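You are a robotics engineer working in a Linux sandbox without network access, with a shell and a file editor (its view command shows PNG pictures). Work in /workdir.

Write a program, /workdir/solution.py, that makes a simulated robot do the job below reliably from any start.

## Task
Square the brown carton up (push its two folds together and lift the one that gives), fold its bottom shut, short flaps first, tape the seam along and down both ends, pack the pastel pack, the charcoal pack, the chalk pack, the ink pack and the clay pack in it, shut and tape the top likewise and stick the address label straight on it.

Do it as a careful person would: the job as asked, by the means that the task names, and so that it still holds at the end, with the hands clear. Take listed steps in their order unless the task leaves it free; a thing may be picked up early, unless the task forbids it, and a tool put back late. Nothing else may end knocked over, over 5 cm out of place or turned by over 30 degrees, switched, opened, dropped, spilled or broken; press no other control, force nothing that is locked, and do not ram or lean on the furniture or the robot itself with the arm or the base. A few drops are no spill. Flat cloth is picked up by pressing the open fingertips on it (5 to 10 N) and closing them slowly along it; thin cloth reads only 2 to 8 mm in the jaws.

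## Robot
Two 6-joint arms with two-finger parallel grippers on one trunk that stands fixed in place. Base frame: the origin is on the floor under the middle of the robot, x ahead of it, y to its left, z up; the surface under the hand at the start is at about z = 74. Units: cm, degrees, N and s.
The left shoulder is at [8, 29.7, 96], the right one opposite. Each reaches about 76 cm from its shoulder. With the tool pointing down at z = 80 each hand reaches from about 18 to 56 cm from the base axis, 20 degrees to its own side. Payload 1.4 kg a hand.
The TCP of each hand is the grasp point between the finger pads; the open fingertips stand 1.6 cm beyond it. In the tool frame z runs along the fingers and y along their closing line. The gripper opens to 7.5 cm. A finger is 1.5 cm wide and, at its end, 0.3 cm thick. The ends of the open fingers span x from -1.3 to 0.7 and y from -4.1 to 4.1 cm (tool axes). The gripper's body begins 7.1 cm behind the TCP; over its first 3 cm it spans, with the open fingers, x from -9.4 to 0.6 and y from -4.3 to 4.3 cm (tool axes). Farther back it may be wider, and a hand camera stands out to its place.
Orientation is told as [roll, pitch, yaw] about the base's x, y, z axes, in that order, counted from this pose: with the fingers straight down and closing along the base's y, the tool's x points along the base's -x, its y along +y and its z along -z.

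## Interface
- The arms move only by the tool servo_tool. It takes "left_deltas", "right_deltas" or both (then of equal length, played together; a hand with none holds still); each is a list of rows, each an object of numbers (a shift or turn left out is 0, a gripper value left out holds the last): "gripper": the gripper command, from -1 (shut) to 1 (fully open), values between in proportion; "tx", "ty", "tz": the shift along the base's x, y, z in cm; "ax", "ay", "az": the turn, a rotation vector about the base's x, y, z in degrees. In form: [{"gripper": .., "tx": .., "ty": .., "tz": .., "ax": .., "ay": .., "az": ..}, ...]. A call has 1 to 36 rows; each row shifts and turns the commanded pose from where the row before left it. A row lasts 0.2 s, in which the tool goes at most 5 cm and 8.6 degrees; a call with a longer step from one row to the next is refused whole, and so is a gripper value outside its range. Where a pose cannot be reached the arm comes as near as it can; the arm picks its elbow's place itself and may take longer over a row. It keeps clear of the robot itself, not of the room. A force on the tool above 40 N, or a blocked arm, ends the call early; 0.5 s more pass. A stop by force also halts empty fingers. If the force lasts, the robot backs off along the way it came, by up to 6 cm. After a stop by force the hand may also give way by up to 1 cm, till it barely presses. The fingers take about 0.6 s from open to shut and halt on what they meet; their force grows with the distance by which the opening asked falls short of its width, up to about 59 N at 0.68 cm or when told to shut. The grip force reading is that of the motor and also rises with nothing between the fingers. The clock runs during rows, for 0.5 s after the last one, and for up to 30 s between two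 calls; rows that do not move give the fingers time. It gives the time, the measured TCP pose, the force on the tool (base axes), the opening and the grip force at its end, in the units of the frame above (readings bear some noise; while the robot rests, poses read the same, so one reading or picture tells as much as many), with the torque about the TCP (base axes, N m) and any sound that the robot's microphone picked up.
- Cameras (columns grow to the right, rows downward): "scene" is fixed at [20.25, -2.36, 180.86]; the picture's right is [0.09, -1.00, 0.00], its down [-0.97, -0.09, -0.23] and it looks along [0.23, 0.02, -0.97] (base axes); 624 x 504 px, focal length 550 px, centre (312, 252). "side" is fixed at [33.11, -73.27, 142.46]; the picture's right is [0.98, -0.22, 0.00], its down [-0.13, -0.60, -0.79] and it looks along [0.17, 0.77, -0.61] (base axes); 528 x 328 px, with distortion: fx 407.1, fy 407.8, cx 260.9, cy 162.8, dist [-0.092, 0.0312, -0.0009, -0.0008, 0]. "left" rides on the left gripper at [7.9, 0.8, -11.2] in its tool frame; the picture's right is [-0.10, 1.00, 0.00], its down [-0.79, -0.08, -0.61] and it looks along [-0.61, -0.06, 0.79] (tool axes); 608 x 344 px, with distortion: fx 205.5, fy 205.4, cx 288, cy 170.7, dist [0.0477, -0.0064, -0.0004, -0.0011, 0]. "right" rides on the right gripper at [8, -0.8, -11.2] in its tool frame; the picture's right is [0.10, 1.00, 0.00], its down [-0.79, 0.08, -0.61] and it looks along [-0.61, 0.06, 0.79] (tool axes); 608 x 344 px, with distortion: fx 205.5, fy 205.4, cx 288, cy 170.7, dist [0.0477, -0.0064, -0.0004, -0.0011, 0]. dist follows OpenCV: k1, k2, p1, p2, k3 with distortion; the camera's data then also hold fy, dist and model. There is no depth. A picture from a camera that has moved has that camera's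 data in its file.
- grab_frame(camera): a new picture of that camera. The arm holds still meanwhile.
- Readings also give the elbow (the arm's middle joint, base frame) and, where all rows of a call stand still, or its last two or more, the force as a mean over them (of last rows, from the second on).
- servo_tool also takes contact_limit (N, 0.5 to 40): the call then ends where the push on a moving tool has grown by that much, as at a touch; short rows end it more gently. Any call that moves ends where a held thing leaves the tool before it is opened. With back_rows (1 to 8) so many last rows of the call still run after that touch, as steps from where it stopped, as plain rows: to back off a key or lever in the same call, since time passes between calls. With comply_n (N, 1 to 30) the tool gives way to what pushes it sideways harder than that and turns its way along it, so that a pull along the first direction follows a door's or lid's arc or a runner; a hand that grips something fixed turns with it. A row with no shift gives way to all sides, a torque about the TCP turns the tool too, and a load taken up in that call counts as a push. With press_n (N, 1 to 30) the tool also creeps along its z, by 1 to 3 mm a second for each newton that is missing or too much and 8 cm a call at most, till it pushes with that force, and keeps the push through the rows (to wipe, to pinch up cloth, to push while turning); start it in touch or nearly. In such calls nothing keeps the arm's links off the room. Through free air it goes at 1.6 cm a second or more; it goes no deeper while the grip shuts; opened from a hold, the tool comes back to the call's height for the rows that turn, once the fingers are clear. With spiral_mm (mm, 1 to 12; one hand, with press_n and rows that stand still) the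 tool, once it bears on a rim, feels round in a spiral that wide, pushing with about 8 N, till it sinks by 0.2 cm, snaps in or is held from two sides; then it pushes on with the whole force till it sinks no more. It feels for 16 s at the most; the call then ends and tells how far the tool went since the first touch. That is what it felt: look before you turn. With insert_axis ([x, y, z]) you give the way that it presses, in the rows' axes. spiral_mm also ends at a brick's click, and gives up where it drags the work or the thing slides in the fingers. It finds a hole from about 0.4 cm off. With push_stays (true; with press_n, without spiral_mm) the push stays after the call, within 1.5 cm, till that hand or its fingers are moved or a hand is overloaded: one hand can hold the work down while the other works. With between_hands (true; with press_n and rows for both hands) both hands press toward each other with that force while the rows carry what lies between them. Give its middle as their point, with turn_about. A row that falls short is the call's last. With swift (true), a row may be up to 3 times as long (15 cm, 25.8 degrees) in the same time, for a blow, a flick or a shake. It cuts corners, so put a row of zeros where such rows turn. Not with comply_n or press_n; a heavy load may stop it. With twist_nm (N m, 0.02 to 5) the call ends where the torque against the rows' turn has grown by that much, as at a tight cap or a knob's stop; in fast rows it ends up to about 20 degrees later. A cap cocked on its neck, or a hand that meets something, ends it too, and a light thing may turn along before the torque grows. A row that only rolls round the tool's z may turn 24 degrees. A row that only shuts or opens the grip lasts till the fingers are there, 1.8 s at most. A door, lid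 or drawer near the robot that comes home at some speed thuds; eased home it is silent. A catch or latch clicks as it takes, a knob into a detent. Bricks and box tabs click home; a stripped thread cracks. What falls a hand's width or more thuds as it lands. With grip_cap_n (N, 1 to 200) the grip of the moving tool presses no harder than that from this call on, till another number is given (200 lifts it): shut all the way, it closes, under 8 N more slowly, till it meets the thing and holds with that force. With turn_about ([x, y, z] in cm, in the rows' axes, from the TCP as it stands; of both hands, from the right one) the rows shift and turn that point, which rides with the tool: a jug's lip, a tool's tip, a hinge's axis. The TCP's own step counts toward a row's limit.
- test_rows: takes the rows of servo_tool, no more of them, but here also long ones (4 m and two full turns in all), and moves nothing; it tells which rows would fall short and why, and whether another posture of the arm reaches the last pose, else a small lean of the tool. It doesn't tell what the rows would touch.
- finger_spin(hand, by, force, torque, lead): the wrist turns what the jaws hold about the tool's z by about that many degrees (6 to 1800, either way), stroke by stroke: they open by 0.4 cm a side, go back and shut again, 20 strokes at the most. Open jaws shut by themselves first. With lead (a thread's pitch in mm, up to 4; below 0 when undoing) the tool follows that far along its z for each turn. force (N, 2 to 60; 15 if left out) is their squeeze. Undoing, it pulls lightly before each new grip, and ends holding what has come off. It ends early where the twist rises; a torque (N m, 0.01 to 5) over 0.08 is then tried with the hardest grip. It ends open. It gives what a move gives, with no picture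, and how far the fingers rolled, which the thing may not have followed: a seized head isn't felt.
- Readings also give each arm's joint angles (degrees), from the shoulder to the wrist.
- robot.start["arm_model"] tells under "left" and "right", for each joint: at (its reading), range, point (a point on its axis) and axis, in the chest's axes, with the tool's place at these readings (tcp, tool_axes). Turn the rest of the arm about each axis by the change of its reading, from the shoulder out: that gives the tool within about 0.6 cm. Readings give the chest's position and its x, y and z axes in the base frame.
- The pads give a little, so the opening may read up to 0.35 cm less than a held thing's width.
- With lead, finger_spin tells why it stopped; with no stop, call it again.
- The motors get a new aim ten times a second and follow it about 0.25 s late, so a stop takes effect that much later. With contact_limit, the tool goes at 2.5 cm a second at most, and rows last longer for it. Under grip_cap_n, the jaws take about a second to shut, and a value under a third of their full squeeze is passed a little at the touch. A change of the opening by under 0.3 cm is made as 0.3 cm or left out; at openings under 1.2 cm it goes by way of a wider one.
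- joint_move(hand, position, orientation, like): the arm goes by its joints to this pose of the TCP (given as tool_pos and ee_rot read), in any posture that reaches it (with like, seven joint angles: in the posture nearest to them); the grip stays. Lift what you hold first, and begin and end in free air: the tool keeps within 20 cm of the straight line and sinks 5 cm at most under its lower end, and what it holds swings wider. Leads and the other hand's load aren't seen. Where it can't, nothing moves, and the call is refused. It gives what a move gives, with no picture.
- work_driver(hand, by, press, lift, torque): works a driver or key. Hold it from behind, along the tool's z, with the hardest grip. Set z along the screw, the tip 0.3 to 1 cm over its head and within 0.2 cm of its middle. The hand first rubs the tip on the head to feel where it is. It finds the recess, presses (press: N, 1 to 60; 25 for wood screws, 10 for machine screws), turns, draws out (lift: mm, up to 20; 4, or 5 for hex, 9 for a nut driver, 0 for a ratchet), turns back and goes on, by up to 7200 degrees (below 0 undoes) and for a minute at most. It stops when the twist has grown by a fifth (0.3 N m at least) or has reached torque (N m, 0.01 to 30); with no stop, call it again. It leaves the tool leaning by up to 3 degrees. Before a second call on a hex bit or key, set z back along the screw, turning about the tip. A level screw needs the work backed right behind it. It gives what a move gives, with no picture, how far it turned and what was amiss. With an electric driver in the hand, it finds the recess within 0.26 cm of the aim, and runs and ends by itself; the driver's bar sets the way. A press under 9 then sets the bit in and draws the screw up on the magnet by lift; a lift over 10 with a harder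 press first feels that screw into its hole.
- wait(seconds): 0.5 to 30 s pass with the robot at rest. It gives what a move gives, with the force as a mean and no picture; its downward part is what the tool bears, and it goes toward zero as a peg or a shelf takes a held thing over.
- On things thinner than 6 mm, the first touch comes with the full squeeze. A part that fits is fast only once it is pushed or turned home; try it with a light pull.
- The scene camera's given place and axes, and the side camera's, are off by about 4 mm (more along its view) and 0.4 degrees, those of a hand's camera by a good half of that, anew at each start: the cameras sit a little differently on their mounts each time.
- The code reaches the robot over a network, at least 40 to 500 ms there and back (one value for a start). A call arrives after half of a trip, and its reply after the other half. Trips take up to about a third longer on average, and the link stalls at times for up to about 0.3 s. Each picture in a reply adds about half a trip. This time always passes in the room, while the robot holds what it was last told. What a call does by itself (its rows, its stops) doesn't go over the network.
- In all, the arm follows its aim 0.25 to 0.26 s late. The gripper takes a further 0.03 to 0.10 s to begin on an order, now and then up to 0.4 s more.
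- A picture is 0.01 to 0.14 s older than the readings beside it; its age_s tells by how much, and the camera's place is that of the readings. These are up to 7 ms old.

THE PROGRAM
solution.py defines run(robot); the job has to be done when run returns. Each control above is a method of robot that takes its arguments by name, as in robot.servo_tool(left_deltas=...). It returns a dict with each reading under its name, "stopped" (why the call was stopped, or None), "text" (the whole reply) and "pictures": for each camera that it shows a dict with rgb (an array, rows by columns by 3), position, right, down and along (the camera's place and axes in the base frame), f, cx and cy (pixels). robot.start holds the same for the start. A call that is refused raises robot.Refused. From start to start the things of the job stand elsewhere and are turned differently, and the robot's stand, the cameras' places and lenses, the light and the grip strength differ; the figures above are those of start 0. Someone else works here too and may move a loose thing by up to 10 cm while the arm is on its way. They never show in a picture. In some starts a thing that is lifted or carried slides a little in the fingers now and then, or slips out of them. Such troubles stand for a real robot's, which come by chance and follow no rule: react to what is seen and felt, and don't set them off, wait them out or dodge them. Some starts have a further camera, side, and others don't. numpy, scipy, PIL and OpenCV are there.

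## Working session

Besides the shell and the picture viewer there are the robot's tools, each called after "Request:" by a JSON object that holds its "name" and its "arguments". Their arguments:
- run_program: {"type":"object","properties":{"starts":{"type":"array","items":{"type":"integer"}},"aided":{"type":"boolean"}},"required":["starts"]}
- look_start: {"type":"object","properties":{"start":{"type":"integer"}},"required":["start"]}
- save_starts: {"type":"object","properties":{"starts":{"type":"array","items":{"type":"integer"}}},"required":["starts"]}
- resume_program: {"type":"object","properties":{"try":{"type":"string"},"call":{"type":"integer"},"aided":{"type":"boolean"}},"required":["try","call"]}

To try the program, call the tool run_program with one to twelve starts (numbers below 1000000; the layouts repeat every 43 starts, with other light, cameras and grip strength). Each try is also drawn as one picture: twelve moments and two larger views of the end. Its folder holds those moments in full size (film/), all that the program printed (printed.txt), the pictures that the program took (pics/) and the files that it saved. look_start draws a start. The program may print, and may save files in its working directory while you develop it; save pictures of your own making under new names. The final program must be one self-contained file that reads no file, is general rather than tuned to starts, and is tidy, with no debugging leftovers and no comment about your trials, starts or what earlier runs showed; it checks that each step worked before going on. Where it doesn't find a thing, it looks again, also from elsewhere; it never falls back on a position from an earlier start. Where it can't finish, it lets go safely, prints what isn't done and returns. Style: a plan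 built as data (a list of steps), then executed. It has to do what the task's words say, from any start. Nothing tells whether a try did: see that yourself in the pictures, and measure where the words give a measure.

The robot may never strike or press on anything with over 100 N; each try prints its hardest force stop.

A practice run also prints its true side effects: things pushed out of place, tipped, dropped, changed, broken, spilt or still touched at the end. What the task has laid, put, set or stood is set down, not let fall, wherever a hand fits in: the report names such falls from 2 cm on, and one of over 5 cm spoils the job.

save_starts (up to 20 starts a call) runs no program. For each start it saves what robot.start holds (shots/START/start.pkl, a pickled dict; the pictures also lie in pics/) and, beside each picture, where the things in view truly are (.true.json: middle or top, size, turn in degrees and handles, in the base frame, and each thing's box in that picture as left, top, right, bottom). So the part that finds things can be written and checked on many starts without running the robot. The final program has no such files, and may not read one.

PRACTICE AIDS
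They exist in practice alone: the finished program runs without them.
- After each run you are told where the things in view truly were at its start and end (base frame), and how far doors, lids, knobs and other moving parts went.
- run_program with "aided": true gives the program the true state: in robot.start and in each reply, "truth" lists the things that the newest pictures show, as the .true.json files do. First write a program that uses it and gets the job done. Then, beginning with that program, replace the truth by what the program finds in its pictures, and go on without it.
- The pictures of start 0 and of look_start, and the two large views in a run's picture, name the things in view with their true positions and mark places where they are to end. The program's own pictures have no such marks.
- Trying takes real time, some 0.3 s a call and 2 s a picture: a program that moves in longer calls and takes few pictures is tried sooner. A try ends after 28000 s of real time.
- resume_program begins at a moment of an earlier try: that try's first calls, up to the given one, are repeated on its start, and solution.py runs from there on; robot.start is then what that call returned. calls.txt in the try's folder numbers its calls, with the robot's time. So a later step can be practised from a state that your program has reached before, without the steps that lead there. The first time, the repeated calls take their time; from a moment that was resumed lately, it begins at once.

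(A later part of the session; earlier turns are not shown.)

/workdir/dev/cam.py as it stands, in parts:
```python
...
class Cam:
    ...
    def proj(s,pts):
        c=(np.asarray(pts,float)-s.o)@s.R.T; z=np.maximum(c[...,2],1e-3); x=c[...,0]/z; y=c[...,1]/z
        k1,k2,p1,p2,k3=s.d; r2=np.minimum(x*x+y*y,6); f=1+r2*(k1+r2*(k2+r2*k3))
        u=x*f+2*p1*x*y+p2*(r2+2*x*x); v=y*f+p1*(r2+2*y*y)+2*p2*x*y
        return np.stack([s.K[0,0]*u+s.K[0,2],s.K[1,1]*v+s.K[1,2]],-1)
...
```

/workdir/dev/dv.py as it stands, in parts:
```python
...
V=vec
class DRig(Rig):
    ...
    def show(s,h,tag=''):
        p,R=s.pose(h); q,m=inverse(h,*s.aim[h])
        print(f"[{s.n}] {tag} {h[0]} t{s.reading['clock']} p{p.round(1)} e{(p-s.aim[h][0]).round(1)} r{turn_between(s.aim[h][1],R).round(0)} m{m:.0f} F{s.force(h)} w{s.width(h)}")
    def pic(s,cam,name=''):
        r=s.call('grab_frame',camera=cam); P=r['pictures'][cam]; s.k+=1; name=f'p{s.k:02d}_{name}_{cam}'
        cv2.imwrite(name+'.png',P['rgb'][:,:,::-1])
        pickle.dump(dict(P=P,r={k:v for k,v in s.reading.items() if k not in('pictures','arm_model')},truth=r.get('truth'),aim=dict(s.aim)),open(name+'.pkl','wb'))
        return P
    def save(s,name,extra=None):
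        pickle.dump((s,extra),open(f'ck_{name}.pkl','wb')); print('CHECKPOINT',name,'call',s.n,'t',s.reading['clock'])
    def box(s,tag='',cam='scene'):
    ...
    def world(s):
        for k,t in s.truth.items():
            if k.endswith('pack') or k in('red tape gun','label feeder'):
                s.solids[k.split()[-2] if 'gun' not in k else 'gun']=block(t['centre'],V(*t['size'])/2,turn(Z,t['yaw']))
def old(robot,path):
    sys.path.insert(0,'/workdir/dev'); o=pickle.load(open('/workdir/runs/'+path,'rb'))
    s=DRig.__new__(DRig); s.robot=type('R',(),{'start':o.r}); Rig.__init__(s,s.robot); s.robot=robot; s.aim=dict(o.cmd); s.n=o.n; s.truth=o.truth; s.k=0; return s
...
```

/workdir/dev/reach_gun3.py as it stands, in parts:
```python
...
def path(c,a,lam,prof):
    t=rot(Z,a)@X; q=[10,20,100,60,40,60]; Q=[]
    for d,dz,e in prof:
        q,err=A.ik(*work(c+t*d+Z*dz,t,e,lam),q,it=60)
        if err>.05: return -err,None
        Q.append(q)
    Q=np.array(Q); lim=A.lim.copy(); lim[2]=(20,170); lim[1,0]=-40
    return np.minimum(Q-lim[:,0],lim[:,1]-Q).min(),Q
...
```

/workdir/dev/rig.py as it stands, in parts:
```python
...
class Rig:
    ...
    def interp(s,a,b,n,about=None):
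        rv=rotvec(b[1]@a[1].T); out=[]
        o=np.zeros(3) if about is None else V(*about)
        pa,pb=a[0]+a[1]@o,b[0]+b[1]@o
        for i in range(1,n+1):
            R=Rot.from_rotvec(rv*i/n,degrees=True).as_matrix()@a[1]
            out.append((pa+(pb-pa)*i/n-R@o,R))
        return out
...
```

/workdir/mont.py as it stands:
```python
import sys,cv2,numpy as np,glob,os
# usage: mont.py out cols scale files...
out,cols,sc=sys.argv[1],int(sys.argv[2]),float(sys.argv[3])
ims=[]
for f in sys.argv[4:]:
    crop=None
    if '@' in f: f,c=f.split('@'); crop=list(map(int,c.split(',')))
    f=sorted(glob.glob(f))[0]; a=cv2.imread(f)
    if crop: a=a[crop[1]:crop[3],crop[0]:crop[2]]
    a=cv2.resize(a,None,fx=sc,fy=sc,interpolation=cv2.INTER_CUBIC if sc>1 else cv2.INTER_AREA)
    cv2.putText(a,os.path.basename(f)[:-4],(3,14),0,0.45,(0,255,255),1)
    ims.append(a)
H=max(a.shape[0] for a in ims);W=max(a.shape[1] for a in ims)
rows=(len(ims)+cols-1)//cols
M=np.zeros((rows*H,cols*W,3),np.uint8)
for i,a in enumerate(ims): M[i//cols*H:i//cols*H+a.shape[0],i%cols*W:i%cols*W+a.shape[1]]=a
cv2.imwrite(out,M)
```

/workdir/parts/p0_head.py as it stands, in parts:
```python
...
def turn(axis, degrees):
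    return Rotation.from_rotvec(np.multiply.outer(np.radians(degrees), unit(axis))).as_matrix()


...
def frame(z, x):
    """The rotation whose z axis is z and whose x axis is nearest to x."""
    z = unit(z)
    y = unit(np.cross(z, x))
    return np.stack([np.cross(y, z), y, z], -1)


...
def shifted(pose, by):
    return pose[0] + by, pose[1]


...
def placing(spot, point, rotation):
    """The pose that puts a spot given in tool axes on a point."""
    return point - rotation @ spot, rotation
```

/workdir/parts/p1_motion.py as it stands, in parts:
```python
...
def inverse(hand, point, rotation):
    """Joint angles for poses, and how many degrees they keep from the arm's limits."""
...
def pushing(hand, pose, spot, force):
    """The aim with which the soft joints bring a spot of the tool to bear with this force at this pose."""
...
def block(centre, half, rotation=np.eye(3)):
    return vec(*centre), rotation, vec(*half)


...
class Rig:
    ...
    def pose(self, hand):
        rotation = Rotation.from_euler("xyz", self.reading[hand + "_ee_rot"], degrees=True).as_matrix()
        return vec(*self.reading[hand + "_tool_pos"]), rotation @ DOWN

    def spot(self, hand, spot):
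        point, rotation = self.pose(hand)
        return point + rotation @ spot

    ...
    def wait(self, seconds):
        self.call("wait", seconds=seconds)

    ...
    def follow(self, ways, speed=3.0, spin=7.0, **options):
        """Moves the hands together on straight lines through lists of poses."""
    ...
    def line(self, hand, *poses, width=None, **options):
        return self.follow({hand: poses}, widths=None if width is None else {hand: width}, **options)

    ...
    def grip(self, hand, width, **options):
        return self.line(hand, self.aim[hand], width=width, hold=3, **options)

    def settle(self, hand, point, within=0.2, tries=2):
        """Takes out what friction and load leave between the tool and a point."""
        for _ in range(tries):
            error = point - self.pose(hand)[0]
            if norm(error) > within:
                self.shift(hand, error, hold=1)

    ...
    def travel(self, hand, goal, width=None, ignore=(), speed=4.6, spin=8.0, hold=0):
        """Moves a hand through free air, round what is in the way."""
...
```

```bash
cd /workdir
cat > dev/s_c.py <<'EOF'
from dv import *
def axes(yaw): return turn(Z,yaw)@X, turn(Z,yaw)@-Y
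TIP=V(-0.7,0,1.6)
def short_pose(h,c,yaw,zh,th,F=0,out=0,pitch=12):
    A,B=axes(yaw); a=A*SIDE[h]
    lean=np.interp(th,[0,28,45,90,135],[6,15,20,30,24]); w=43-lean
    dirn=lambda t: cos(t)*Z-sin(t)*a
    hinge=V(*c[:2],zh)+a*11
    r=np.interp(th,[60,135],[5.0,5.0])
    p=hinge+7.5*dirn(th)-2.5*dirn(max(th,w)); n=dirn(max(th,w)+90)
    R=turn(A,-pitch)@frame(-a*sin(lean)-Z*cos(lean),a)
    o=V(np.interp(th,[50,80],[-0.7,0.4]),0,1.6)
    return pushing(h,placing(o,p-n*(0.2+out),R),o,n*F),o,p-n*0.2,n
def short(g,c,yaw,zh,hold=10):
    g.solids['carton']=block((c[0],c[1],86.5),(11.3,7.8,12.5),turn(Z,yaw))
    for h in SIDE: g.travel(h,short_pose(h,c,yaw,zh,0,0,3)[0],width=0,hold=1); g.show(h,'pre')
    g.follow({h:[short_pose(h,c,yaw,zh,0,0,1)[0]] for h in SIDE},hold=1); g.box('pre')
    F={h:1. for h in SIDE}
    for th in (0,8,16,25,35,45,60,75,90,105,120,135,138,138):
        P={h:short_pose(h,c,yaw,zh,th,F[h]) for h in SIDE}
        g.follow({h:[P[h][0]] for h in SIDE},speed=1.0,spin=4,hold=1); g.box(th)
        lag={h:(P[h][2]-g.spot(h,P[h][1]))@P[h][3] for h in SIDE}; print('      F',[round(F[h],1) for h in SIDE],'lag',[lag[h].round(1) for h in SIDE])
        m=np.mean(list(lag.values()))
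        for h in SIDE: F[h]=np.clip(F[h]+1.5*m,0,12)
        if g.truth['brown carton left wall']['now']<65: return
        if th in (16,45): g.pic('left',th); g.pic('scene',th)
    g.wait(hold); g.box('held'); g.pic('scene','held')
    for th in (120,100,80,60): g.follow({h:[short_pose(h,c,yaw,zh,th)[0]] for h in SIDE},speed=1.5,hold=1); g.box(('back',th))
    g.follow({h:[short_pose(h,c,yaw,zh,20,0,4)[0]] for h in SIDE},speed=2)
    return g.box('free')
EOF
cat > /tmp/t.py <<'EOF'
import sys; sys.path.insert(0,'/workdir/dev')
from s_c import *
for zh in (91.3,84.3):
 for cx,yaw in ((34,105),(39,109),(44,105),(49,105),(39,90),(44,90)):
  c=V(cx,-2,86)
  print(zh,cx,yaw,[(h,[int(inverse(h,*short_pose(h,c,yaw,zh,th,0,out)[0])[1]) for th,out in ((0,3),(0,0),(35,0),(90,0),(138,0))]) for h in SIDE])
print(short_pose('left',V(39,-1.3,86),109,91.3,0)[0][1])
EOF
python3 /tmp/t.py
```

```text
91.3 34 105 [('left', [19, 22, 36, 57, 54]), ('right', [20, 24, 31, 45, 45])]
91.3 39 109 [('left', [18, 21, 35, 58, 59]), ('right', [17, 21, 27, 36, 36])]
91.3 44 105 [('left', [17, 19, 32, 54, 56]), ('right', [14, 18, 24, 36, 37])]
91.3 49 105 [('left', [13, 15, 27, 50, 51]), ('right', [4, 10, 16, 28, 34])]
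91.3 39 90 [('left', [19, 23, 33, 52, 55]), ('right', [20, 24, 33, 51, 55])]
91.3 44 90 [('left', [16, 19, 29, 48, 51]), ('right', [18, 21, 30, 47, 51])]
84.3 34 105 [('left', [35, 38, 52, 47, 46]), ('right', [36, 40, 45, 45, 45])]
84.3 39 109 [('left', [34, 37, 50, 55, 55]), ('right', [31, 35, 36, 36, 36])]
84.3 44 105 [('left', [33, 35, 47, 67, 66]), ('right', [30, 34, 38, 37, 37])]
84.3 49 105 [('left', [29, 31, 43, 64, 65]), ('right', [23, 27, 32, 35, 35])]
84.3 39 90 [('left', [35, 38, 49, 61, 59]), ('right', [36, 40, 49, 56, 54])]
84.3 44 90 [('left', [32, 35, 44, 60, 60]), ('right', [34, 37, 45, 55, 55])]
[[-0.3   0.92  0.23]
 [ 0.95  0.32 -0.03]
 [-0.1   0.21 -0.97]]
```

```bash
cd /workdir && cat > solution.py <<'EOF'
import sys; sys.path.insert(0,'/workdir/dev')
from s_c import *
def run(robot):
    g=old(robot,'037_start39/ck_up.pkl'); g.world()
    c,yaw=g.box('start')
    short(g,c,yaw-2,91.3)
    g.wait(5); g.box('later')
    g.save('short')
EOF
```

```text
(no output)
```

Request:
{"name": "resume_program", "arguments": {"try": "037_start39", "call": 63, "aided": true}}

```text
start 39: the program ran to its end; ended at 153 s after 52 calls; force stops 0; side effects: none; picture: runs/041_start39/film.png
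truly, at the start (base frame, cm): brown carton middle [33.1, 3.2, 74.2], turned -80.0 degrees; pastel pack middle [41.2, 26.0, 75.2], turned -178.0 degrees; brown carton inside top [28.7, 2.5, 81.8], turned -80.0 degrees; charcoal pack middle [30.7, 37.0, 75.1], turned 94.0 degrees; chalk pack middle [55.1, 13.8, 75.4], turned -60.0 degrees; ink pack middle [63.8, 33.4, 76.0], turned -92.0 degrees; clay pack middle [63.3, 2.5, 75.2], turned -75.0 degrees; address label middle [68.5, -21.7, 81.5], turned -100.0 degrees; brown carton front bottom flap middle [24.3, 1.8, 74.2], turned to 0.0 degrees (shut 90.0, open 0.0); brown carton left bottom flap middle [24.1, 5.3, 74.8], turned to 0.0 degrees (shut 90.0, open 0.0); brown carton back bottom flap middle [26.8, -13.0, 75.1], turned to 0.0 degrees (shut 90.0, open 0.0); brown carton left wall middle [32.5, 6.7, 74.8], turned to 2.0 degrees (shut 90.0, open 0.0); brown carton back wall middle [35.6, -11.5, 75.1], turned to 178.0 degrees (shut 90.0, open 0.0); brown carton right bottom flap middle [27.8, -16.4, 74.4], turned to -0.0 degrees (shut 90.0, open 0.0); brown carton right wall middle [36.2, -15.0, 74.4], turned to 2.0 degrees (shut 90.0, open 0.0); brown carton front top flap middle [41.8, 4.7, 74.2], turned to 0.0 degrees (shut 90.0, open 0.0)
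truly, at the end (base frame, cm): brown carton middle [33.5, -8.5, 86.6], turned -77.0 degrees; pastel pack middle [41.2, 26.0, 75.2], turned -178.0 degrees; brown carton inside top [41.0, -6.7, 91.1], turned -77.0 degrees; charcoal pack middle [30.7, 37.0, 75.1], turned 94.0 degrees; chalk pack middle [55.1, 13.8, 75.4], turned -60.0 degrees; ink pack middle [63.8, 33.4, 76.0], turned -92.0 degrees; clay pack middle [63.3, 2.5, 75.2], turned -75.0 degrees; address label middle [68.5, -21.7, 81.5], turned -100.0 degrees; brown carton right bottom flap middle [42.9, -14.1, 92.5], turned to 72.6 degrees (shut 90.0, open 0.0); brown carton left bottom flap middle [38.7, 3.0, 95.0], turned to 17.3 degrees (shut 90.0, open 0.0); brown carton front bottom flap middle [33.4, -8.5, 95.5], turned to -1.5 degrees (shut 90.0, open 0.0); brown carton back bottom flap middle [48.6, -5.1, 95.5], turned to -1.2 degrees (shut 90.0, open 0.0); brown carton right wall middle [43.7, -17.7, 86.6], turned to 88.9 degrees (shut 90.0, open 0.0); brown carton left wall middle [38.4, 4.1, 86.6], turned to 88.9 degrees (shut 90.0, open 0.0); brown carton back wall middle [48.5, -5.1, 86.6], turned to 91.1 degrees (shut 90.0, open 0.0); brown carton right top flap middle [43.6, -17.6, 78.2], turned to 1.3 degrees (shut 90.0, open 0.0)
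truly, parts that move: brown carton front bottom flap turns from 90 (shut) to 0 (open) degrees: 0 at the start, -4.4 to 0 on the way, -1.5 at the end; brown carton left bottom flap turns from 90 (shut) to 0 (open) degrees: 0 at the start, 0 to 33.8 on the way, 17.3 at the end; brown carton back bottom flap turns from 90 (shut) to 0 (open) degrees: 0 at the start, -4.5 to 0 on the way, -1.2 at the end; brown carton left wall turns from 90 (shut) to 0 (open) degrees: 2 at the start, 2 to 89.8 on the way, 88.9 at the end; brown carton back wall turns from 90 (shut) to 0 (open) degrees: 178 at the start, 90.2 to 178 on the way, 91.1 at the end; brown carton right bottom flap turns from 90 (shut) to 0 (open) degrees: -0 at the start, -0 to 121 on the way, 72.6 at the end; brown carton right wall turns from 90 (shut) to 0 (open) degrees: 2 at the start, 2 to 89.8 on the way, 88.9 at the end; brown carton front top flap turns from 90 (shut) to 0 (open) degrees: 0 at the start, -1.7 to 0 on the way, -0.4 at the end
rb38 F [-0.  3.  5.] [ 1. -3.  4.]
      F [np.float64(5.1), np.float64(5.1)] lag [np.float64(0.4), np.float64(0.5)]
60 c [39.2 -1.4 86.6] yaw 109.0 axis [[0.0, 0.0, 1.0]] shear 85.1 bb-3 lb34 rb53 F [-1.  4.  7.] [ 2. -3.  5.]
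      F [np.float64(5.9), np.float64(5.9)] lag [np.float64(0.4), np.float64(0.5)]
75 c [39.3 -1.4 86.6] yaw 109.0 axis [[0.0, 0.0, 1.0]] shear 85.1 bb-4 lb34 rb63 F [-3.  6. 12.] [ 2. -3.  9.]
      F [np.float64(6.6), np.float64(6.6)] lag [np.float64(0.4), np.float64(0.7)]
90 c [40.2 -1.5 86.6] yaw 109.0 axis [[0.0, 0.0, 1.0]] shear 87.7 lb30 rb83 F [-4.  7. 18.] [ 3. -0.  6.]
      F [np.float64(7.3), np.float64(7.3)] lag [np.float64(0.1), np.float64(0.2)]
105 c [40.2 -1.8 86.6] yaw 109.0 axis [[0.0, 0.0, 1.0]] shear 87.6 lb32 rb102 F [-5.  8. 21.] [ 2. -1.  7.]
      F [np.float64(7.6), np.float64(7.6)] lag [np.float64(-0.3), np.float64(-0.4)]
120 c [40.2 -1.8 86.6] yaw 109.0 axis [[0.0, 0.0, 1.0]] shear 87.6 fb-2 lb32 rb116 F [-6.  7. 22.] [-0.  2.  6.]
      F [np.float64(7.1), np.float64(7.1)] lag [np.float64(-0.5), np.float64(-0.6)]
135 c [40.8 -1.6 86.6] yaw 109.0 axis [[0.0, 0.0, 1.0]] shear 87.6 fb-4 lb33 rb119 F [-5.  5. 24.] [1. 2. 6.]
      F [np.float64(6.2), np.float64(6.2)] lag [np.float64(-0.5), np.float64(-0.2)]
138 c [40.9 -1.5 86.6] yaw 109.0 axis [[0.0, 0.0, 1.0]] shear 87.6 fb-4 lb34 rb120 F [-5.  5. 26.] [2. 2. 6.]
      F [np.float64(5.7), np.float64(5.7)] lag [np.float64(-0.5), np.float64(-0.1)]
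138 c [40.9 -1.5 86.6] yaw 109.0 axis [[0.0, 0.0, 1.0]] shear 87.6 fb-4 lb34 rb120 F [-5.  5. 24.] [2. 3. 6.]
      F [np.float64(5.3), np.float64(5.3)] lag [np.float64(-0.5), np.float64(-0.1)]
held c [40.9 -1.6 86.6] yaw 109.0 axis [[0.0, 0.0, 1.0]] shear 87.6 fb-4 lb34 rb121 F [-6.  5. 25.] [2. 3. 8.]
('back', 120) c [41.3 -5.8 86.6] yaw 101.0 axis [[0.0, 0.0, 1.0]] shear 89.5 fb-2 ft-2 lb27 rb90 F [-3.  4.  7.] [-2. -1. -1.]
('back', 100) c [41.2 -6.2 86.6] yaw 102.0 axis [[0.0, 0.0, 1.0]] shear 89.5 lb25 rb73 F [-1.  2.  4.] [-1. -0. -1.]
('back', 80) c [41.  -6.8 86.6] yaw 103.0 axis [[0.0, 0.0, 1.0]] shear 88.9 lb18 rb73 F [-2.  2. -1.] [-0. -0. -1.]
('back', 60) c [41.  -6.8 86.6] yaw 103.0 axis [[0.0, 0.0, 1.0]] shear 88.9 lb17 rb73 F [-1.  2. -2.] [ 1. -1. -1.]
free c [41.  -6.8 86.6] yaw 103.0 axis [[0.0, 0.0, 1.0]] shear 88.9 lb17 rb73 F [-1. -0. -1.] [ 0.  0. -0.]
later c [41.  -6.8 86.6] yaw 103.0 axis [[0.0, 0.0, 1.0]] shear 88.9 lb17 rb73 F [-1.  0. -1.] [-1.  0. -2.]
CHECKPOINT short call 115 t 152.8
```

```bash
cd /workdir && head -18 runs/041_start39/printed.txt | cut -c1-170 | sed 's/np.float64//g'; python3 mont.py v/a.png 3 1.0 'runs/041_start39/p01_16_left.png@100,0,500,344' 'runs/041_start39/p03_45_left.png@100,0,500,344' 'runs/041_start39/p05_held_scene.png@130,130,530,474'
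```

```text
start c [39.  -1.3 86.6] yaw 109.0 axis [[0.0, 0.0, 1.0]] shear 85.4  F [-2.  4. -2.] [2. 1. 1.]
[65] pre l t103.1 p[ 34.1  14.2 100.1] e[ 0.1  0.4 -0.1] r[ 0. -2.  0.] m19 F[-1.7  1.8 -1.7] w0.0
[66] pre r t107.0 p[ 43.3 -17.1 100.4] e[ 0.  -0.5  0.2] r[-0. -0. -1.] m18 F[-3.3 -1.9 -2. ] w0.0
pre c [39.  -1.3 86.6] yaw 109.0 axis [[0.0, 0.0, 1.0]] shear 85.4  F [-1.  2. -2.] [-0. -1.  1.]
0 c [39.  -1.3 86.6] yaw 109.0 axis [[0.0, 0.0, 1.0]] shear 85.4  F [-2.  3. -1.] [ 1. -0.  2.]
      F [1.0, 1.0] lag [(0.2), (0.6)]
8 c [39.  -1.3 86.6] yaw 109.0 axis [[0.0, 0.0, 1.0]] shear 85.4 lb4 rb2 F [-2.  2. -0.] [ 0. -1.  4.]
      F [(1.6), (1.6)] lag [(0.4), (0.6)]
16 c [39.2 -1.3 86.7] yaw 109.0 axis [[0.0, -0.01, 1.0]] shear 85.4 lb9 rb9 F [-0.  3.  1.] [ 2. -1.  5.]
      F [(2.3), (2.3)] lag [(0.6), (0.9)]
25 c [39.3 -1.2 86.7] yaw 109.0 axis [[0.0, 0.0, 1.0]] shear 85.6 lb16 rb22 F [-0.  4.  2.] [ 2. -2.  3.]
      F [(3.4), (3.4)] lag [(0.8), (0.5)]
35 c [39.3 -1.2 86.6] yaw 109.0 axis [[0.0, 0.0, 1.0]] shear 85.7 lb29 rb26 F [1. 2. 5.] [ 2. -4.  4.]
      F [(4.4), (4.4)] lag [(0.1), (0.9)]
45 c [39.3 -1.3 86.6] yaw 109.0 axis [[0.0, 0.0, 1.0]] shear 85.4 lb31 rb38 F [-0.  3.  5.] [ 1. -3.  4.]
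      F [(5.1), (5.1)] lag [(0.4), (0.5)]
60 c [39.2 -1.4 86.6] yaw 109.0 axis [[0.0, 0.0, 1.0]] shear 85.1 bb-3 lb34 rb53 F [-1.  4.  7.] [ 2. -3.  5.]
      F [(5.9), (5.9)] lag [(0.4), (0.5)]
```

View /workdir/v/a.png

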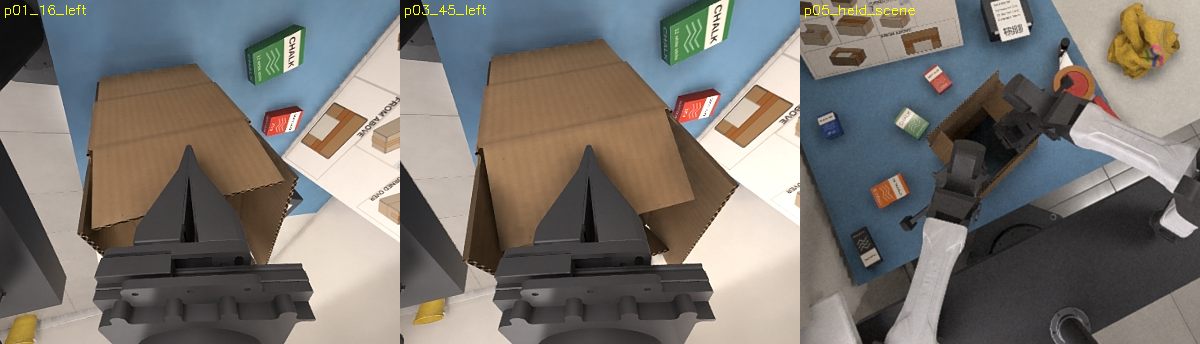

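```bash
cd /workdir && cat dev/cam.py && cat > /tmp/t.py <<'EOF'
import sys; sys.path.insert(0,'/workdir/dev')
from s_c import *
from cam import Cam
for f in ('p01_16_left','p03_45_left'):
    D=pickle.load(open(f'/workdir/runs/041_start39/{f}.pkl','rb')); r=D['r']; T={t['name']:t for t in D['truth']}
    R=Rotation.from_euler('xyz',r['left_ee_rot'],degrees=True).as_matrix()@DOWN; tip=V(*r['left_tool_pos'])+R@TIP
    w=T['brown carton left wall']; print(w); A,B=axes(109-4.6); hinge=V(*w['centre'][:2],91.3)
    print(f,'tip inward',-(tip-hinge)@A,'up',(tip-hinge)[2],'lat',(tip-hinge)@B)
    C=Cam(D['P']); im=D['P']['rgb'][:,:,::-1].copy(); im=cv2.resize(im,None,fx=2,fy=2)
    th=T['brown carton left bottom flap']['now']; e=hinge+7.5*(cos(th)*Z-sin(th)*A)
    for p in (hinge,e,hinge-Z*9.4,hinge-Z*16.9):
        pts=np.array([C.proj(p+B*s) for s in np.linspace(-7.3,7.3,9)]).reshape(-1,2)*2
        cv2.polylines(im,[pts.astype(np.int32)],False,(0,255,0),1)
    cv2.circle(im,tuple((np.array(C.proj(tip)).ravel()*2).astype(int)),3,(0,0,255),-1)
    cv2.imwrite(f'/workdir/v/{f}.png',im[:600,250:950])
EOF
python3 /tmp/t.py; python3 mont.py v/a.png 2 1.0 v/p01_16_left.png v/p03_45_left.png
```

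```text
import numpy as np, cv2
class Cam:
    def __init__(s,P):
        s.o=np.array(P['position'],float); U,_,Vt=np.linalg.svd(np.array([P['right'],P['down'],P['along']],float)); s.R=U@Vt
        s.K=np.array([[P['f'],0,P['cx']],[0,P.get('fy',P['f']),P['cy']],[0,0,1.]]); s.d=np.array(P.get('dist',[0]*5),float); s.rgb=P.get('rgb')
    def proj(s,pts):
        c=(np.asarray(pts,float)-s.o)@s.R.T; z=np.maximum(c[...,2],1e-3); x=c[...,0]/z; y=c[...,1]/z
        k1,k2,p1,p2,k3=s.d; r2=np.minimum(x*x+y*y,6); f=1+r2*(k1+r2*(k2+r2*k3))
        u=x*f+2*p1*x*y+p2*(r2+2*x*x); v=y*f+p1*(r2+2*y*y)+2*p2*x*y
        return np.stack([s.K[0,0]*u+s.K[0,2],s.K[1,1]*v+s.K[1,2]],-1)
    def ray(s,uv):
        n=cv2.undistortPointsIter(np.asarray(uv,float).reshape(-1,1,2),s.K,s.d,None,None,(3,30,1e-6)).reshape(-1,2)
        d=np.c_[n,np.ones(len(n))]@s.R; return d/np.linalg.norm(d,axis=1)[:,None]
    def onz(s,uv,z):
        d=s.ray(uv); return s.o+d*((z-s.o[2])/d[:,2])[:,None]
    def top(s,z=74,x0=10,x1=95,y0=-50,y1=50,k=4):
        xs=x1-np.arange(int((x1-x0)*k))/k; ys=y1-np.arange(int((y1-y0)*k))/k
        Xg,Yg=np.meshgrid(xs,ys,indexing='ij'); uv=s.proj(np.stack([Xg,Yg,np.full_like(Xg,z)],-1)).astype(np.float32)
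        return cv2.remap(s.rgb,uv[...,0],uv[...,1],cv2.INTER_LINEAR)
{'name': 'brown carton left wall', 'centre': [35.6, 9.2, 86.8], 'moves': 'turns', 'axis': [0.0, -0.01, 1.0], 'pivot': [42.9, 10.9, 86.8], 'now': 85.4, 'shut_open': [90.0, 0.0]}
p01_16_left tip inward 0.000694841499863693 up 5.320435195465066 lat 0.1718565563947266
{'name': 'brown carton left wall', 'centre': [35.7, 9.3, 86.6], 'moves': 'turns', 'axis': [0.0, 0.0, 1.0], 'pivot': [43.0, 11.0, 86.6], 'now': 85.4, 'shut_open': [90.0, 0.0]}
p03_45_left tip inward 2.163393777150187 up 2.9284111004891145 lat -0.13485709769079074
```

View /workdir/v/a.png

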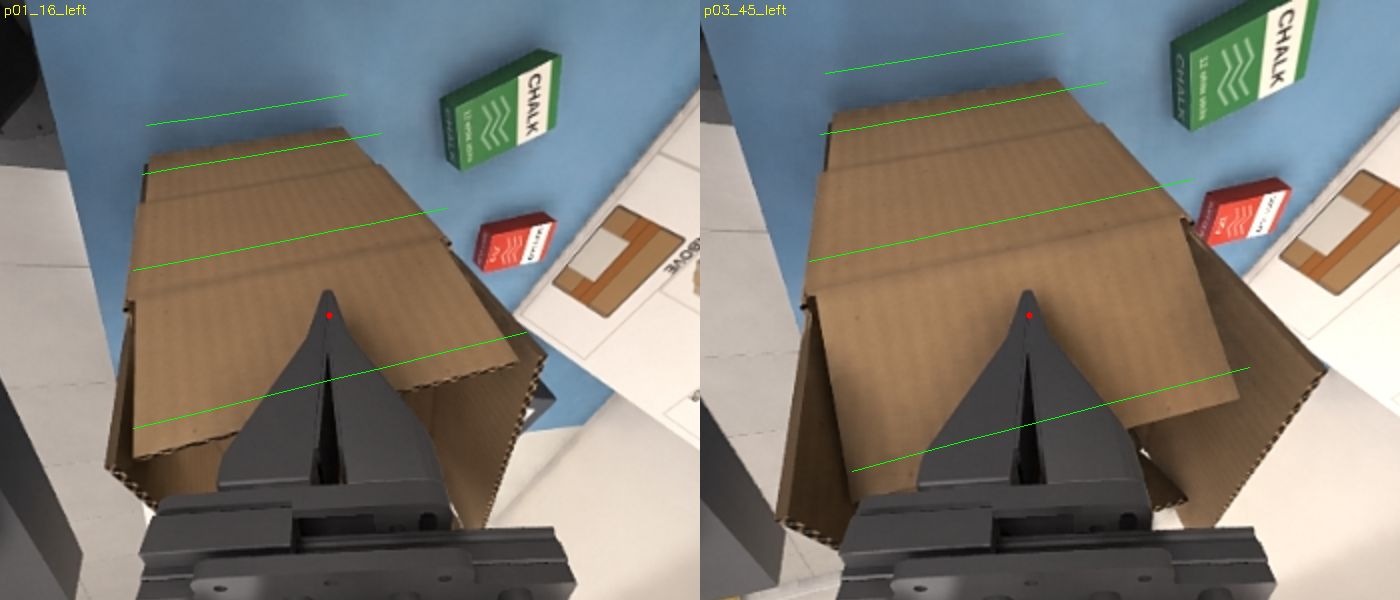

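```bash
cd /workdir
cat > dev/s_c.py <<'EOF'
from dv import *
def axes(yaw): return turn(Z,yaw)@X, turn(Z,yaw)@-Y
TIP=V(-0.7,0,1.6)
def short_pose(h,c,yaw,zh,th,out=0,pitch=12):
    A,B=axes(yaw); a=A*SIDE[h]
    lean=np.interp(th,[0,28,45,90,135,155],[6,15,22,35,25,16]); w=43-lean
    dirn=lambda t: cos(t)*Z-sin(t)*a
    hinge=V(*c[:2],zh)+a*11
    p=hinge+7.5*dirn(th)-np.interp(th,[0,30,100,140],[2.2,1.5,1.5,1.8])*dirn(max(th,w)); n=dirn(max(th,w)+90)
    R=turn(A,-pitch)@frame(-a*sin(lean)-Z*cos(lean),a)
    o=V(np.interp(th,[50,80],[-0.7,0.4]),0,1.6)
    return placing(o,p-n*(0.2+out),R),o,n
def short(g,c,yaw,zh,hold=20):
    g.solids['carton']=block((c[0],c[1],86.5),(11.3,7.8,12.5),turn(Z,yaw))
    for h in SIDE: g.travel(h,short_pose(h,c,yaw,zh,0,3)[0],width=0,hold=1)
    bias={h:np.zeros(3) for h in SIDE}
    for th in (0,15,30,45,60,75,90,105,120,135,150,160):
        P={h:short_pose(h,c,yaw,zh,th) for h in SIDE}; F=min(th/10,3.5)
        g.follow({h:[pushing(h,shifted(P[h][0],bias[h]),P[h][1],F*P[h][2])] for h in SIDE},speed=1.0,spin=4); g.box(th)
        for h in SIDE:
            (p,R),o,n=P[h]; e=p+R@o-g.spot(h,o); bias[h]=np.clip(bias[h]+0.6*e,-2,2)
        print('      bias',bias['left'].round(1),bias['right'].round(1))
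        if g.truth['brown carton left wall']['now']<65: return
    g.wait(hold); g.box('held'); g.pic('scene','held')
    for th in (130,105,80,60): g.follow({h:[short_pose(h,c,yaw,zh,th)[0]] for h in SIDE},speed=1.5); g.box(('back',th))
    g.follow({h:[short_pose(h,c,yaw,zh,20,4)[0]] for h in SIDE},speed=2)
    return g.box('free')
EOF
```

```text
(no output)
```

Request:
{"name": "resume_program", "arguments": {"try": "037_start39", "call": 63, "aided": true}}

```text
start 39: the program ran to its end; ended at 159 s after 42 calls; force stops 0; side effects: none; picture: runs/042_start39/film.png
truly, at the start (base frame, cm): brown carton middle [33.1, 3.2, 74.2], turned -80.0 degrees; pastel pack middle [41.2, 26.0, 75.2], turned -178.0 degrees; brown carton inside top [28.7, 2.5, 81.8], turned -80.0 degrees; charcoal pack middle [30.7, 37.0, 75.1], turned 94.0 degrees; chalk pack middle [55.1, 13.8, 75.4], turned -60.0 degrees; ink pack middle [63.8, 33.4, 76.0], turned -92.0 degrees; clay pack middle [63.3, 2.5, 75.2], turned -75.0 degrees; address label middle [68.5, -21.7, 81.5], turned -100.0 degrees; brown carton front bottom flap middle [24.3, 1.8, 74.2], turned to 0.0 degrees (shut 90.0, open 0.0); brown carton left bottom flap middle [24.1, 5.3, 74.8], turned to 0.0 degrees (shut 90.0, open 0.0); brown carton back bottom flap middle [26.8, -13.0, 75.1], turned to 0.0 degrees (shut 90.0, open 0.0); brown carton left wall middle [32.5, 6.7, 74.8], turned to 2.0 degrees (shut 90.0, open 0.0); brown carton back wall middle [35.6, -11.5, 75.1], turned to 178.0 degrees (shut 90.0, open 0.0); brown carton right bottom flap middle [27.8, -16.4, 74.4], turned to -0.0 degrees (shut 90.0, open 0.0); brown carton right wall middle [36.2, -15.0, 74.4],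 turned to 2.0 degrees (shut 90.0, open 0.0); brown carton front top flap middle [41.8, 4.7, 74.2], turned to 0.0 degrees (shut 90.0, open 0.0)
truly, at the end (base frame, cm): brown carton middle [33.9, -10.3, 86.6], turned -59.0 degrees; pastel pack middle [41.2, 26.0, 75.2], turned -178.0 degrees; brown carton inside top [40.5, -6.3, 91.1], turned -59.0 degrees; charcoal pack middle [30.7, 37.0, 75.1], turned 94.0 degrees; chalk pack middle [55.1, 13.8, 75.4], turned -60.0 degrees; ink pack middle [63.8, 33.4, 76.0], turned -92.0 degrees; clay pack middle [63.3, 2.5, 75.2], turned -75.0 degrees; address label middle [68.5, -21.7, 81.5], turned -100.0 degrees; brown carton right bottom flap middle [45.2, -14.3, 94.7], turned to 26.6 degrees (shut 90.0, open 0.0); brown carton front bottom flap middle [33.8, -10.3, 95.5], turned to -1.5 degrees (shut 90.0, open 0.0); brown carton back bottom flap middle [47.0, -2.0, 95.5], turned to -1.3 degrees (shut 90.0, open 0.0); brown carton right wall middle [46.2, -15.8, 86.6], turned to 91.2 degrees (shut 90.0, open 0.0); brown carton left bottom flap middle [36.6, 0.2, 90.9], turned to 96.0 degrees (shut 90.0, open 0.0); brown carton left wall middle [34.6, 3.4, 86.6], turned to 91.2 degrees (shut 90.0, open 0.0); brown carton back wall middle [46.9, -2.1, 86.6], turned to 88.8 degrees (shut 90.0, open 0.0); brown carton right top flap middle [46.1, -15.7, 78.2], turned to 1.2 degrees (shut 90.0, open 0.0)
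truly, parts that move: brown carton front bottom flap turns from 90 (shut) to 0 (open) degrees: 0 at the start, -2.8 to 0 on the way, -1.5 at the end; brown carton left bottom flap turns from 90 (shut) to 0 (open) degrees: 0 at the start, 0 to 157.9 on the way, 96 at the end; brown carton back bottom flap turns from 90 (shut) to 0 (open) degrees: 0 at the start, -2.2 to 0 on the way, -1.3 at the end; brown carton left wall turns from 90 (shut) to 0 (open) degrees: 2 at the start, 2 to 94.2 on the way, 91.2 at the end; brown carton back wall turns from 90 (shut) to 0 (open) degrees: 178 at the start, 85.8 to 178 on the way, 88.8 at the end; brown carton right bottom flap turns from 90 (shut) to 0 (open) degrees: -0 at the start, -0 to 76 on the way, 26.6 at the end; brown carton right wall turns from 90 (shut) to 0 (open) degrees: 2 at the start, 2 to 94.2 on the way, 91.2 at the end; brown carton front top flap turns from 90 (shut) to 0 (open) degrees: 0 at the start, 0 to 0 on the way, 0 at the end
6.6] yaw 109.0 axis [[0.0, 0.0, 1.0]] shear 85.4 lb8 rb7 F [-2.  4.  2.] [ 1. -2.  4.]
      bias [ 0.3 -0.8 -0.2] [-0.2  0.5 -1. ]
30 c [39.2 -1.2 86.6] yaw 109.0 axis [[0.0, 0.0, 1.0]] shear 85.5 lb24 rb25 F [-2.  4.  2.] [ 2. -4.  3.]
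      bias [ 0.4 -1.1 -0.2] [-0.3  0.8 -1. ]
45 c [39.2 -1.3 86.6] yaw 109.0 axis [[0.0, 0.0, 1.0]] shear 85.4 lb35 rb43 F [-0.  4.  6.] [ 2. -4.  3.]
      bias [ 0.9 -2.   0.6] [-0.3  1.3 -0.7]
60 c [39.2 -1.3 86.6] yaw 109.0 axis [[0.0, 0.0, 1.0]] shear 85.7 bb-2 lb40 rb57 F [-2.  6.  4.] [ 0. -6.  3.]
      bias [ 1.4 -2.   0.8] [-0.5  1.9 -0.5]
75 c [39.8 -2.4 86.6] yaw 108.0 axis [[0.0, 0.0, 1.0]] shear 87.1 lb66 rb76 F [-1.  5.  6.] [ 1. -5.  4.]
      bias [ 1.7 -2.   0.9] [-0.6  2.  -0.4]
90 c [40.1 -3.  86.6] yaw 108.0 axis [[0.0, 0.0, 1.0]] shear 87.7 lb109 rb37 F [-2.  4.  8.] [ 3. -2.  1.]
      bias [ 1.5 -2.   0.9] [-0.3  1.8 -0. ]
105 c [40.2 -3.2 86.6] yaw 108.0 axis [[0.0, 0.0, 1.0]] shear 89.2 lb115 rb37 F [-3.  8.  7.] [ 1. -5.  8.]
      bias [ 1.1 -2.   0.3] [-0.3  1.8 -0.4]
120 c [41.  -3.6 86.6] yaw 109.0 axis [[0.0, 0.0, 1.0]] shear 92.5 lb137 rb40 F [-2.  8.  8.] [-0. -5. 10.]
      bias [ 0.3 -1.8 -0.5] [-0.7  1.8 -1.3]
135 c [41.7 -3.7 86.6] yaw 110.0 axis [[0.01, 0.0, 1.0]] shear 94.2 fb-3 lb152 rb43 F [ 0.  6. 10.] [-1. -6. 14.]
      bias [-0.9 -1.4 -1.6] [-1.6  1.2 -2. ]
150 c [38.6 -1.7 86.6] yaw 112.0 axis [[0.0, 0.0, 1.0]] shear 93.8 fb-2 lb157 rb24 F [2. 0. 7.] [ 0. -4.  7.]
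      bias [-0.9 -0.9 -1. ] [-0.9  1.1 -1. ]
160 c [38.5 -1.7 86.6] yaw 112.0 axis [[0.0, 0.0, 1.0]] shear 93.8 fb-2 lb157 rb24 F [ 2. -4.  3.] [-3.  2.  0.]
      bias [-1.  -0.1 -0.6] [-0.2  0.7 -0.3]
held c [38.4 -1.6 86.6] yaw 112.0 axis [[0.0, 0.0, 1.0]] shear 93.5 lb158 rb23 F [ 3. -3.  2.] [-2.  2.  1.]
('back', 130) c [38.6 -1.6 86.6] yaw 116.0 axis [[0.0, 0.0, 1.0]] shear 91.9 lb138 rb18 F [ 2. -2.  0.] [-1.  0. -3.]
('back', 105) c [38.8 -2.  86.6] yaw 117.0 axis [[0.0, 0.0, 1.0]] shear 91.9 lb120 rb18 F [ 2. -1.  2.] [ 0.  0. -2.]
('back', 80) c [39.  -2.2 86.6] yaw 118.0 axis [[0.0, 0.0, 1.0]] shear 91.9 lb103 rb27 F [-0. -1. -1.] [-0. -1. -2.]
('back', 60) c [39.  -2.2 86.6] yaw 118.0 axis [[0.0, 0.0, 1.0]] shear 91.9 lb96 rb27 F [-1.  0. -2.] [-0.  0. -2.]
free c [40.3 -6.2 86.6] yaw 121.0 axis [[0.0, 0.0, 1.0]] shear 91.5 lb96 rb26 F [-0.  0. -1.] [-0.  1. -2.]
later c [40.4 -6.2 86.6] yaw 121.0 axis [[0.0, 0.0, 1.0]] shear 91.2 lb96 rb27 F [-1. -1. -2.] [-1. -0. -2.]
CHECKPOINT short call 105 t 159.0
```

```bash
cd /workdir
cat > dev/s_c.py <<'EOF'
from dv import *
def axes(yaw): return turn(Z,yaw)@X, turn(Z,yaw)@-Y
def short_pose(h,c,yaw,zh,th,out=0,pitch=10):
    A,B=axes(yaw); a=A*SIDE[h]
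    lean=np.interp(th,[0,35,75,100,130,160],[4,8,42,42,28,12]); w=43-lean
    dirn=lambda t: cos(t)*Z-sin(t)*a
    hinge=V(*c[:2],zh)+a*11
    p=hinge+7.5*dirn(th)-np.interp(th,[0,30,65,100,140],[2.5,2.2,2.2,1.7,1.2])*dirn(max(th,w)); n=dirn(max(th,w)+90)
    R=turn(A,-pitch)@frame(-a*sin(lean)-Z*cos(lean),a)
    o=V(np.interp(th,[40,70],[-0.7,0.4]),0,1.6)
    return placing(o,p-n*(0.2+out),R),o,n
def hold_short(h,c,yaw,zh,depth):
    A,B=axes(yaw); R=frame(B*sin(28)-Z*cos(28),-B)
    return placing(V(0,0,1.6),V(*c[:2],zh+3)+A*SIDE[h]*11+B*0.5-R[:,2]*(4.5-depth)/cos(28),R)
def hold_long(h,c,yaw,zh,depth,lean=28,at=5.5,side=-1):
    A,B=axes(yaw); a=A*SIDE[h]
    R=frame(-a*sin(lean)-Z*cos(lean),a)
    tip=V(*c[:2],zh+7.85-4.5)+a*at+B*side*7.5-R[:,2]*(4.5-depth)/cos(lean)
    return placing(V(0,0,1.6),tip,R)
def take(g,h,pose):
    g.travel(h,pose(-2),width=5,hold=1); g.line(h,pose(4.5),speed=2,hold=1); g.settle(h,pose(4.5)[0]); g.grip(h,0)
def short(g,h,c,yaw,zh,hold=3):
    o='left' if h=='right' else 'right'
    g.travel(h,short_pose(h,c,yaw,zh,0,3)[0],width=0,hold=1)
    bias=np.zeros(3); rest=g.aim[o]; p0=g.pose(o)[0]; moved=np.zeros(3)
    for th in (0,15,30,45,60,75,90,110,130,150,165):
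        (p,R),spot,n=short_pose(h,c+moved,yaw,zh,th); F=min(th/6,5)*n
        g.follow({h:[pushing(h,(p+bias,R),spot,F)],o:[pushing(o,rest,V(0,0,0),-0.7*F*(1,1,0))]},speed=1.2,spin=5); g.box(th)
        m=(g.pose(o)[0]-p0)*(1,1,0); e=p+m-moved+R@spot-g.spot(h,spot); moved=m; bias=np.clip(bias+0.5*e,-2,2)
        print('      bias',bias.round(1),'moved',moved.round(1))
    g.wait(hold); g.box('held')
    g.follow({h:[short_pose(h,c,yaw,zh,th)[0] for th in (130,100)]+[short_pose(h,c,yaw,zh,80,4)[0],short_pose(h,c,yaw,zh,30,7)[0]],o:[rest]*4},speed=2)
    return g.box('free')
def shorts(g,c,yaw,zh):
    g.solids['carton']=block((c[0],c[1],zh-4.8),(11.3,7.8,12.5),turn(Z,yaw))
    take(g,'left',lambda d:hold_short('left',c,yaw,zh,d)); g.box('held')
    short(g,'right',c,yaw,zh)
    take(g,'right',lambda d:hold_long('right',c,yaw,zh,d)); g.box('held')
    g.grip('left',5); g.line('left',hold_short('left',c,yaw,zh,-2)); g.box('changed')
    short(g,'left',c,yaw,zh)
EOF
cat > solution.py <<'EOF'
import sys; sys.path.insert(0,'/workdir/dev')
from s_c import *
def run(robot):
    g=old(robot,'037_start39/ck_up.pkl'); g.world()
    c,yaw=g.box('start')
    shorts(g,c,yaw-2,91.3)
    g.wait(5); g.box('later')
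    g.save('short')
EOF
```

```text
(no output)
```

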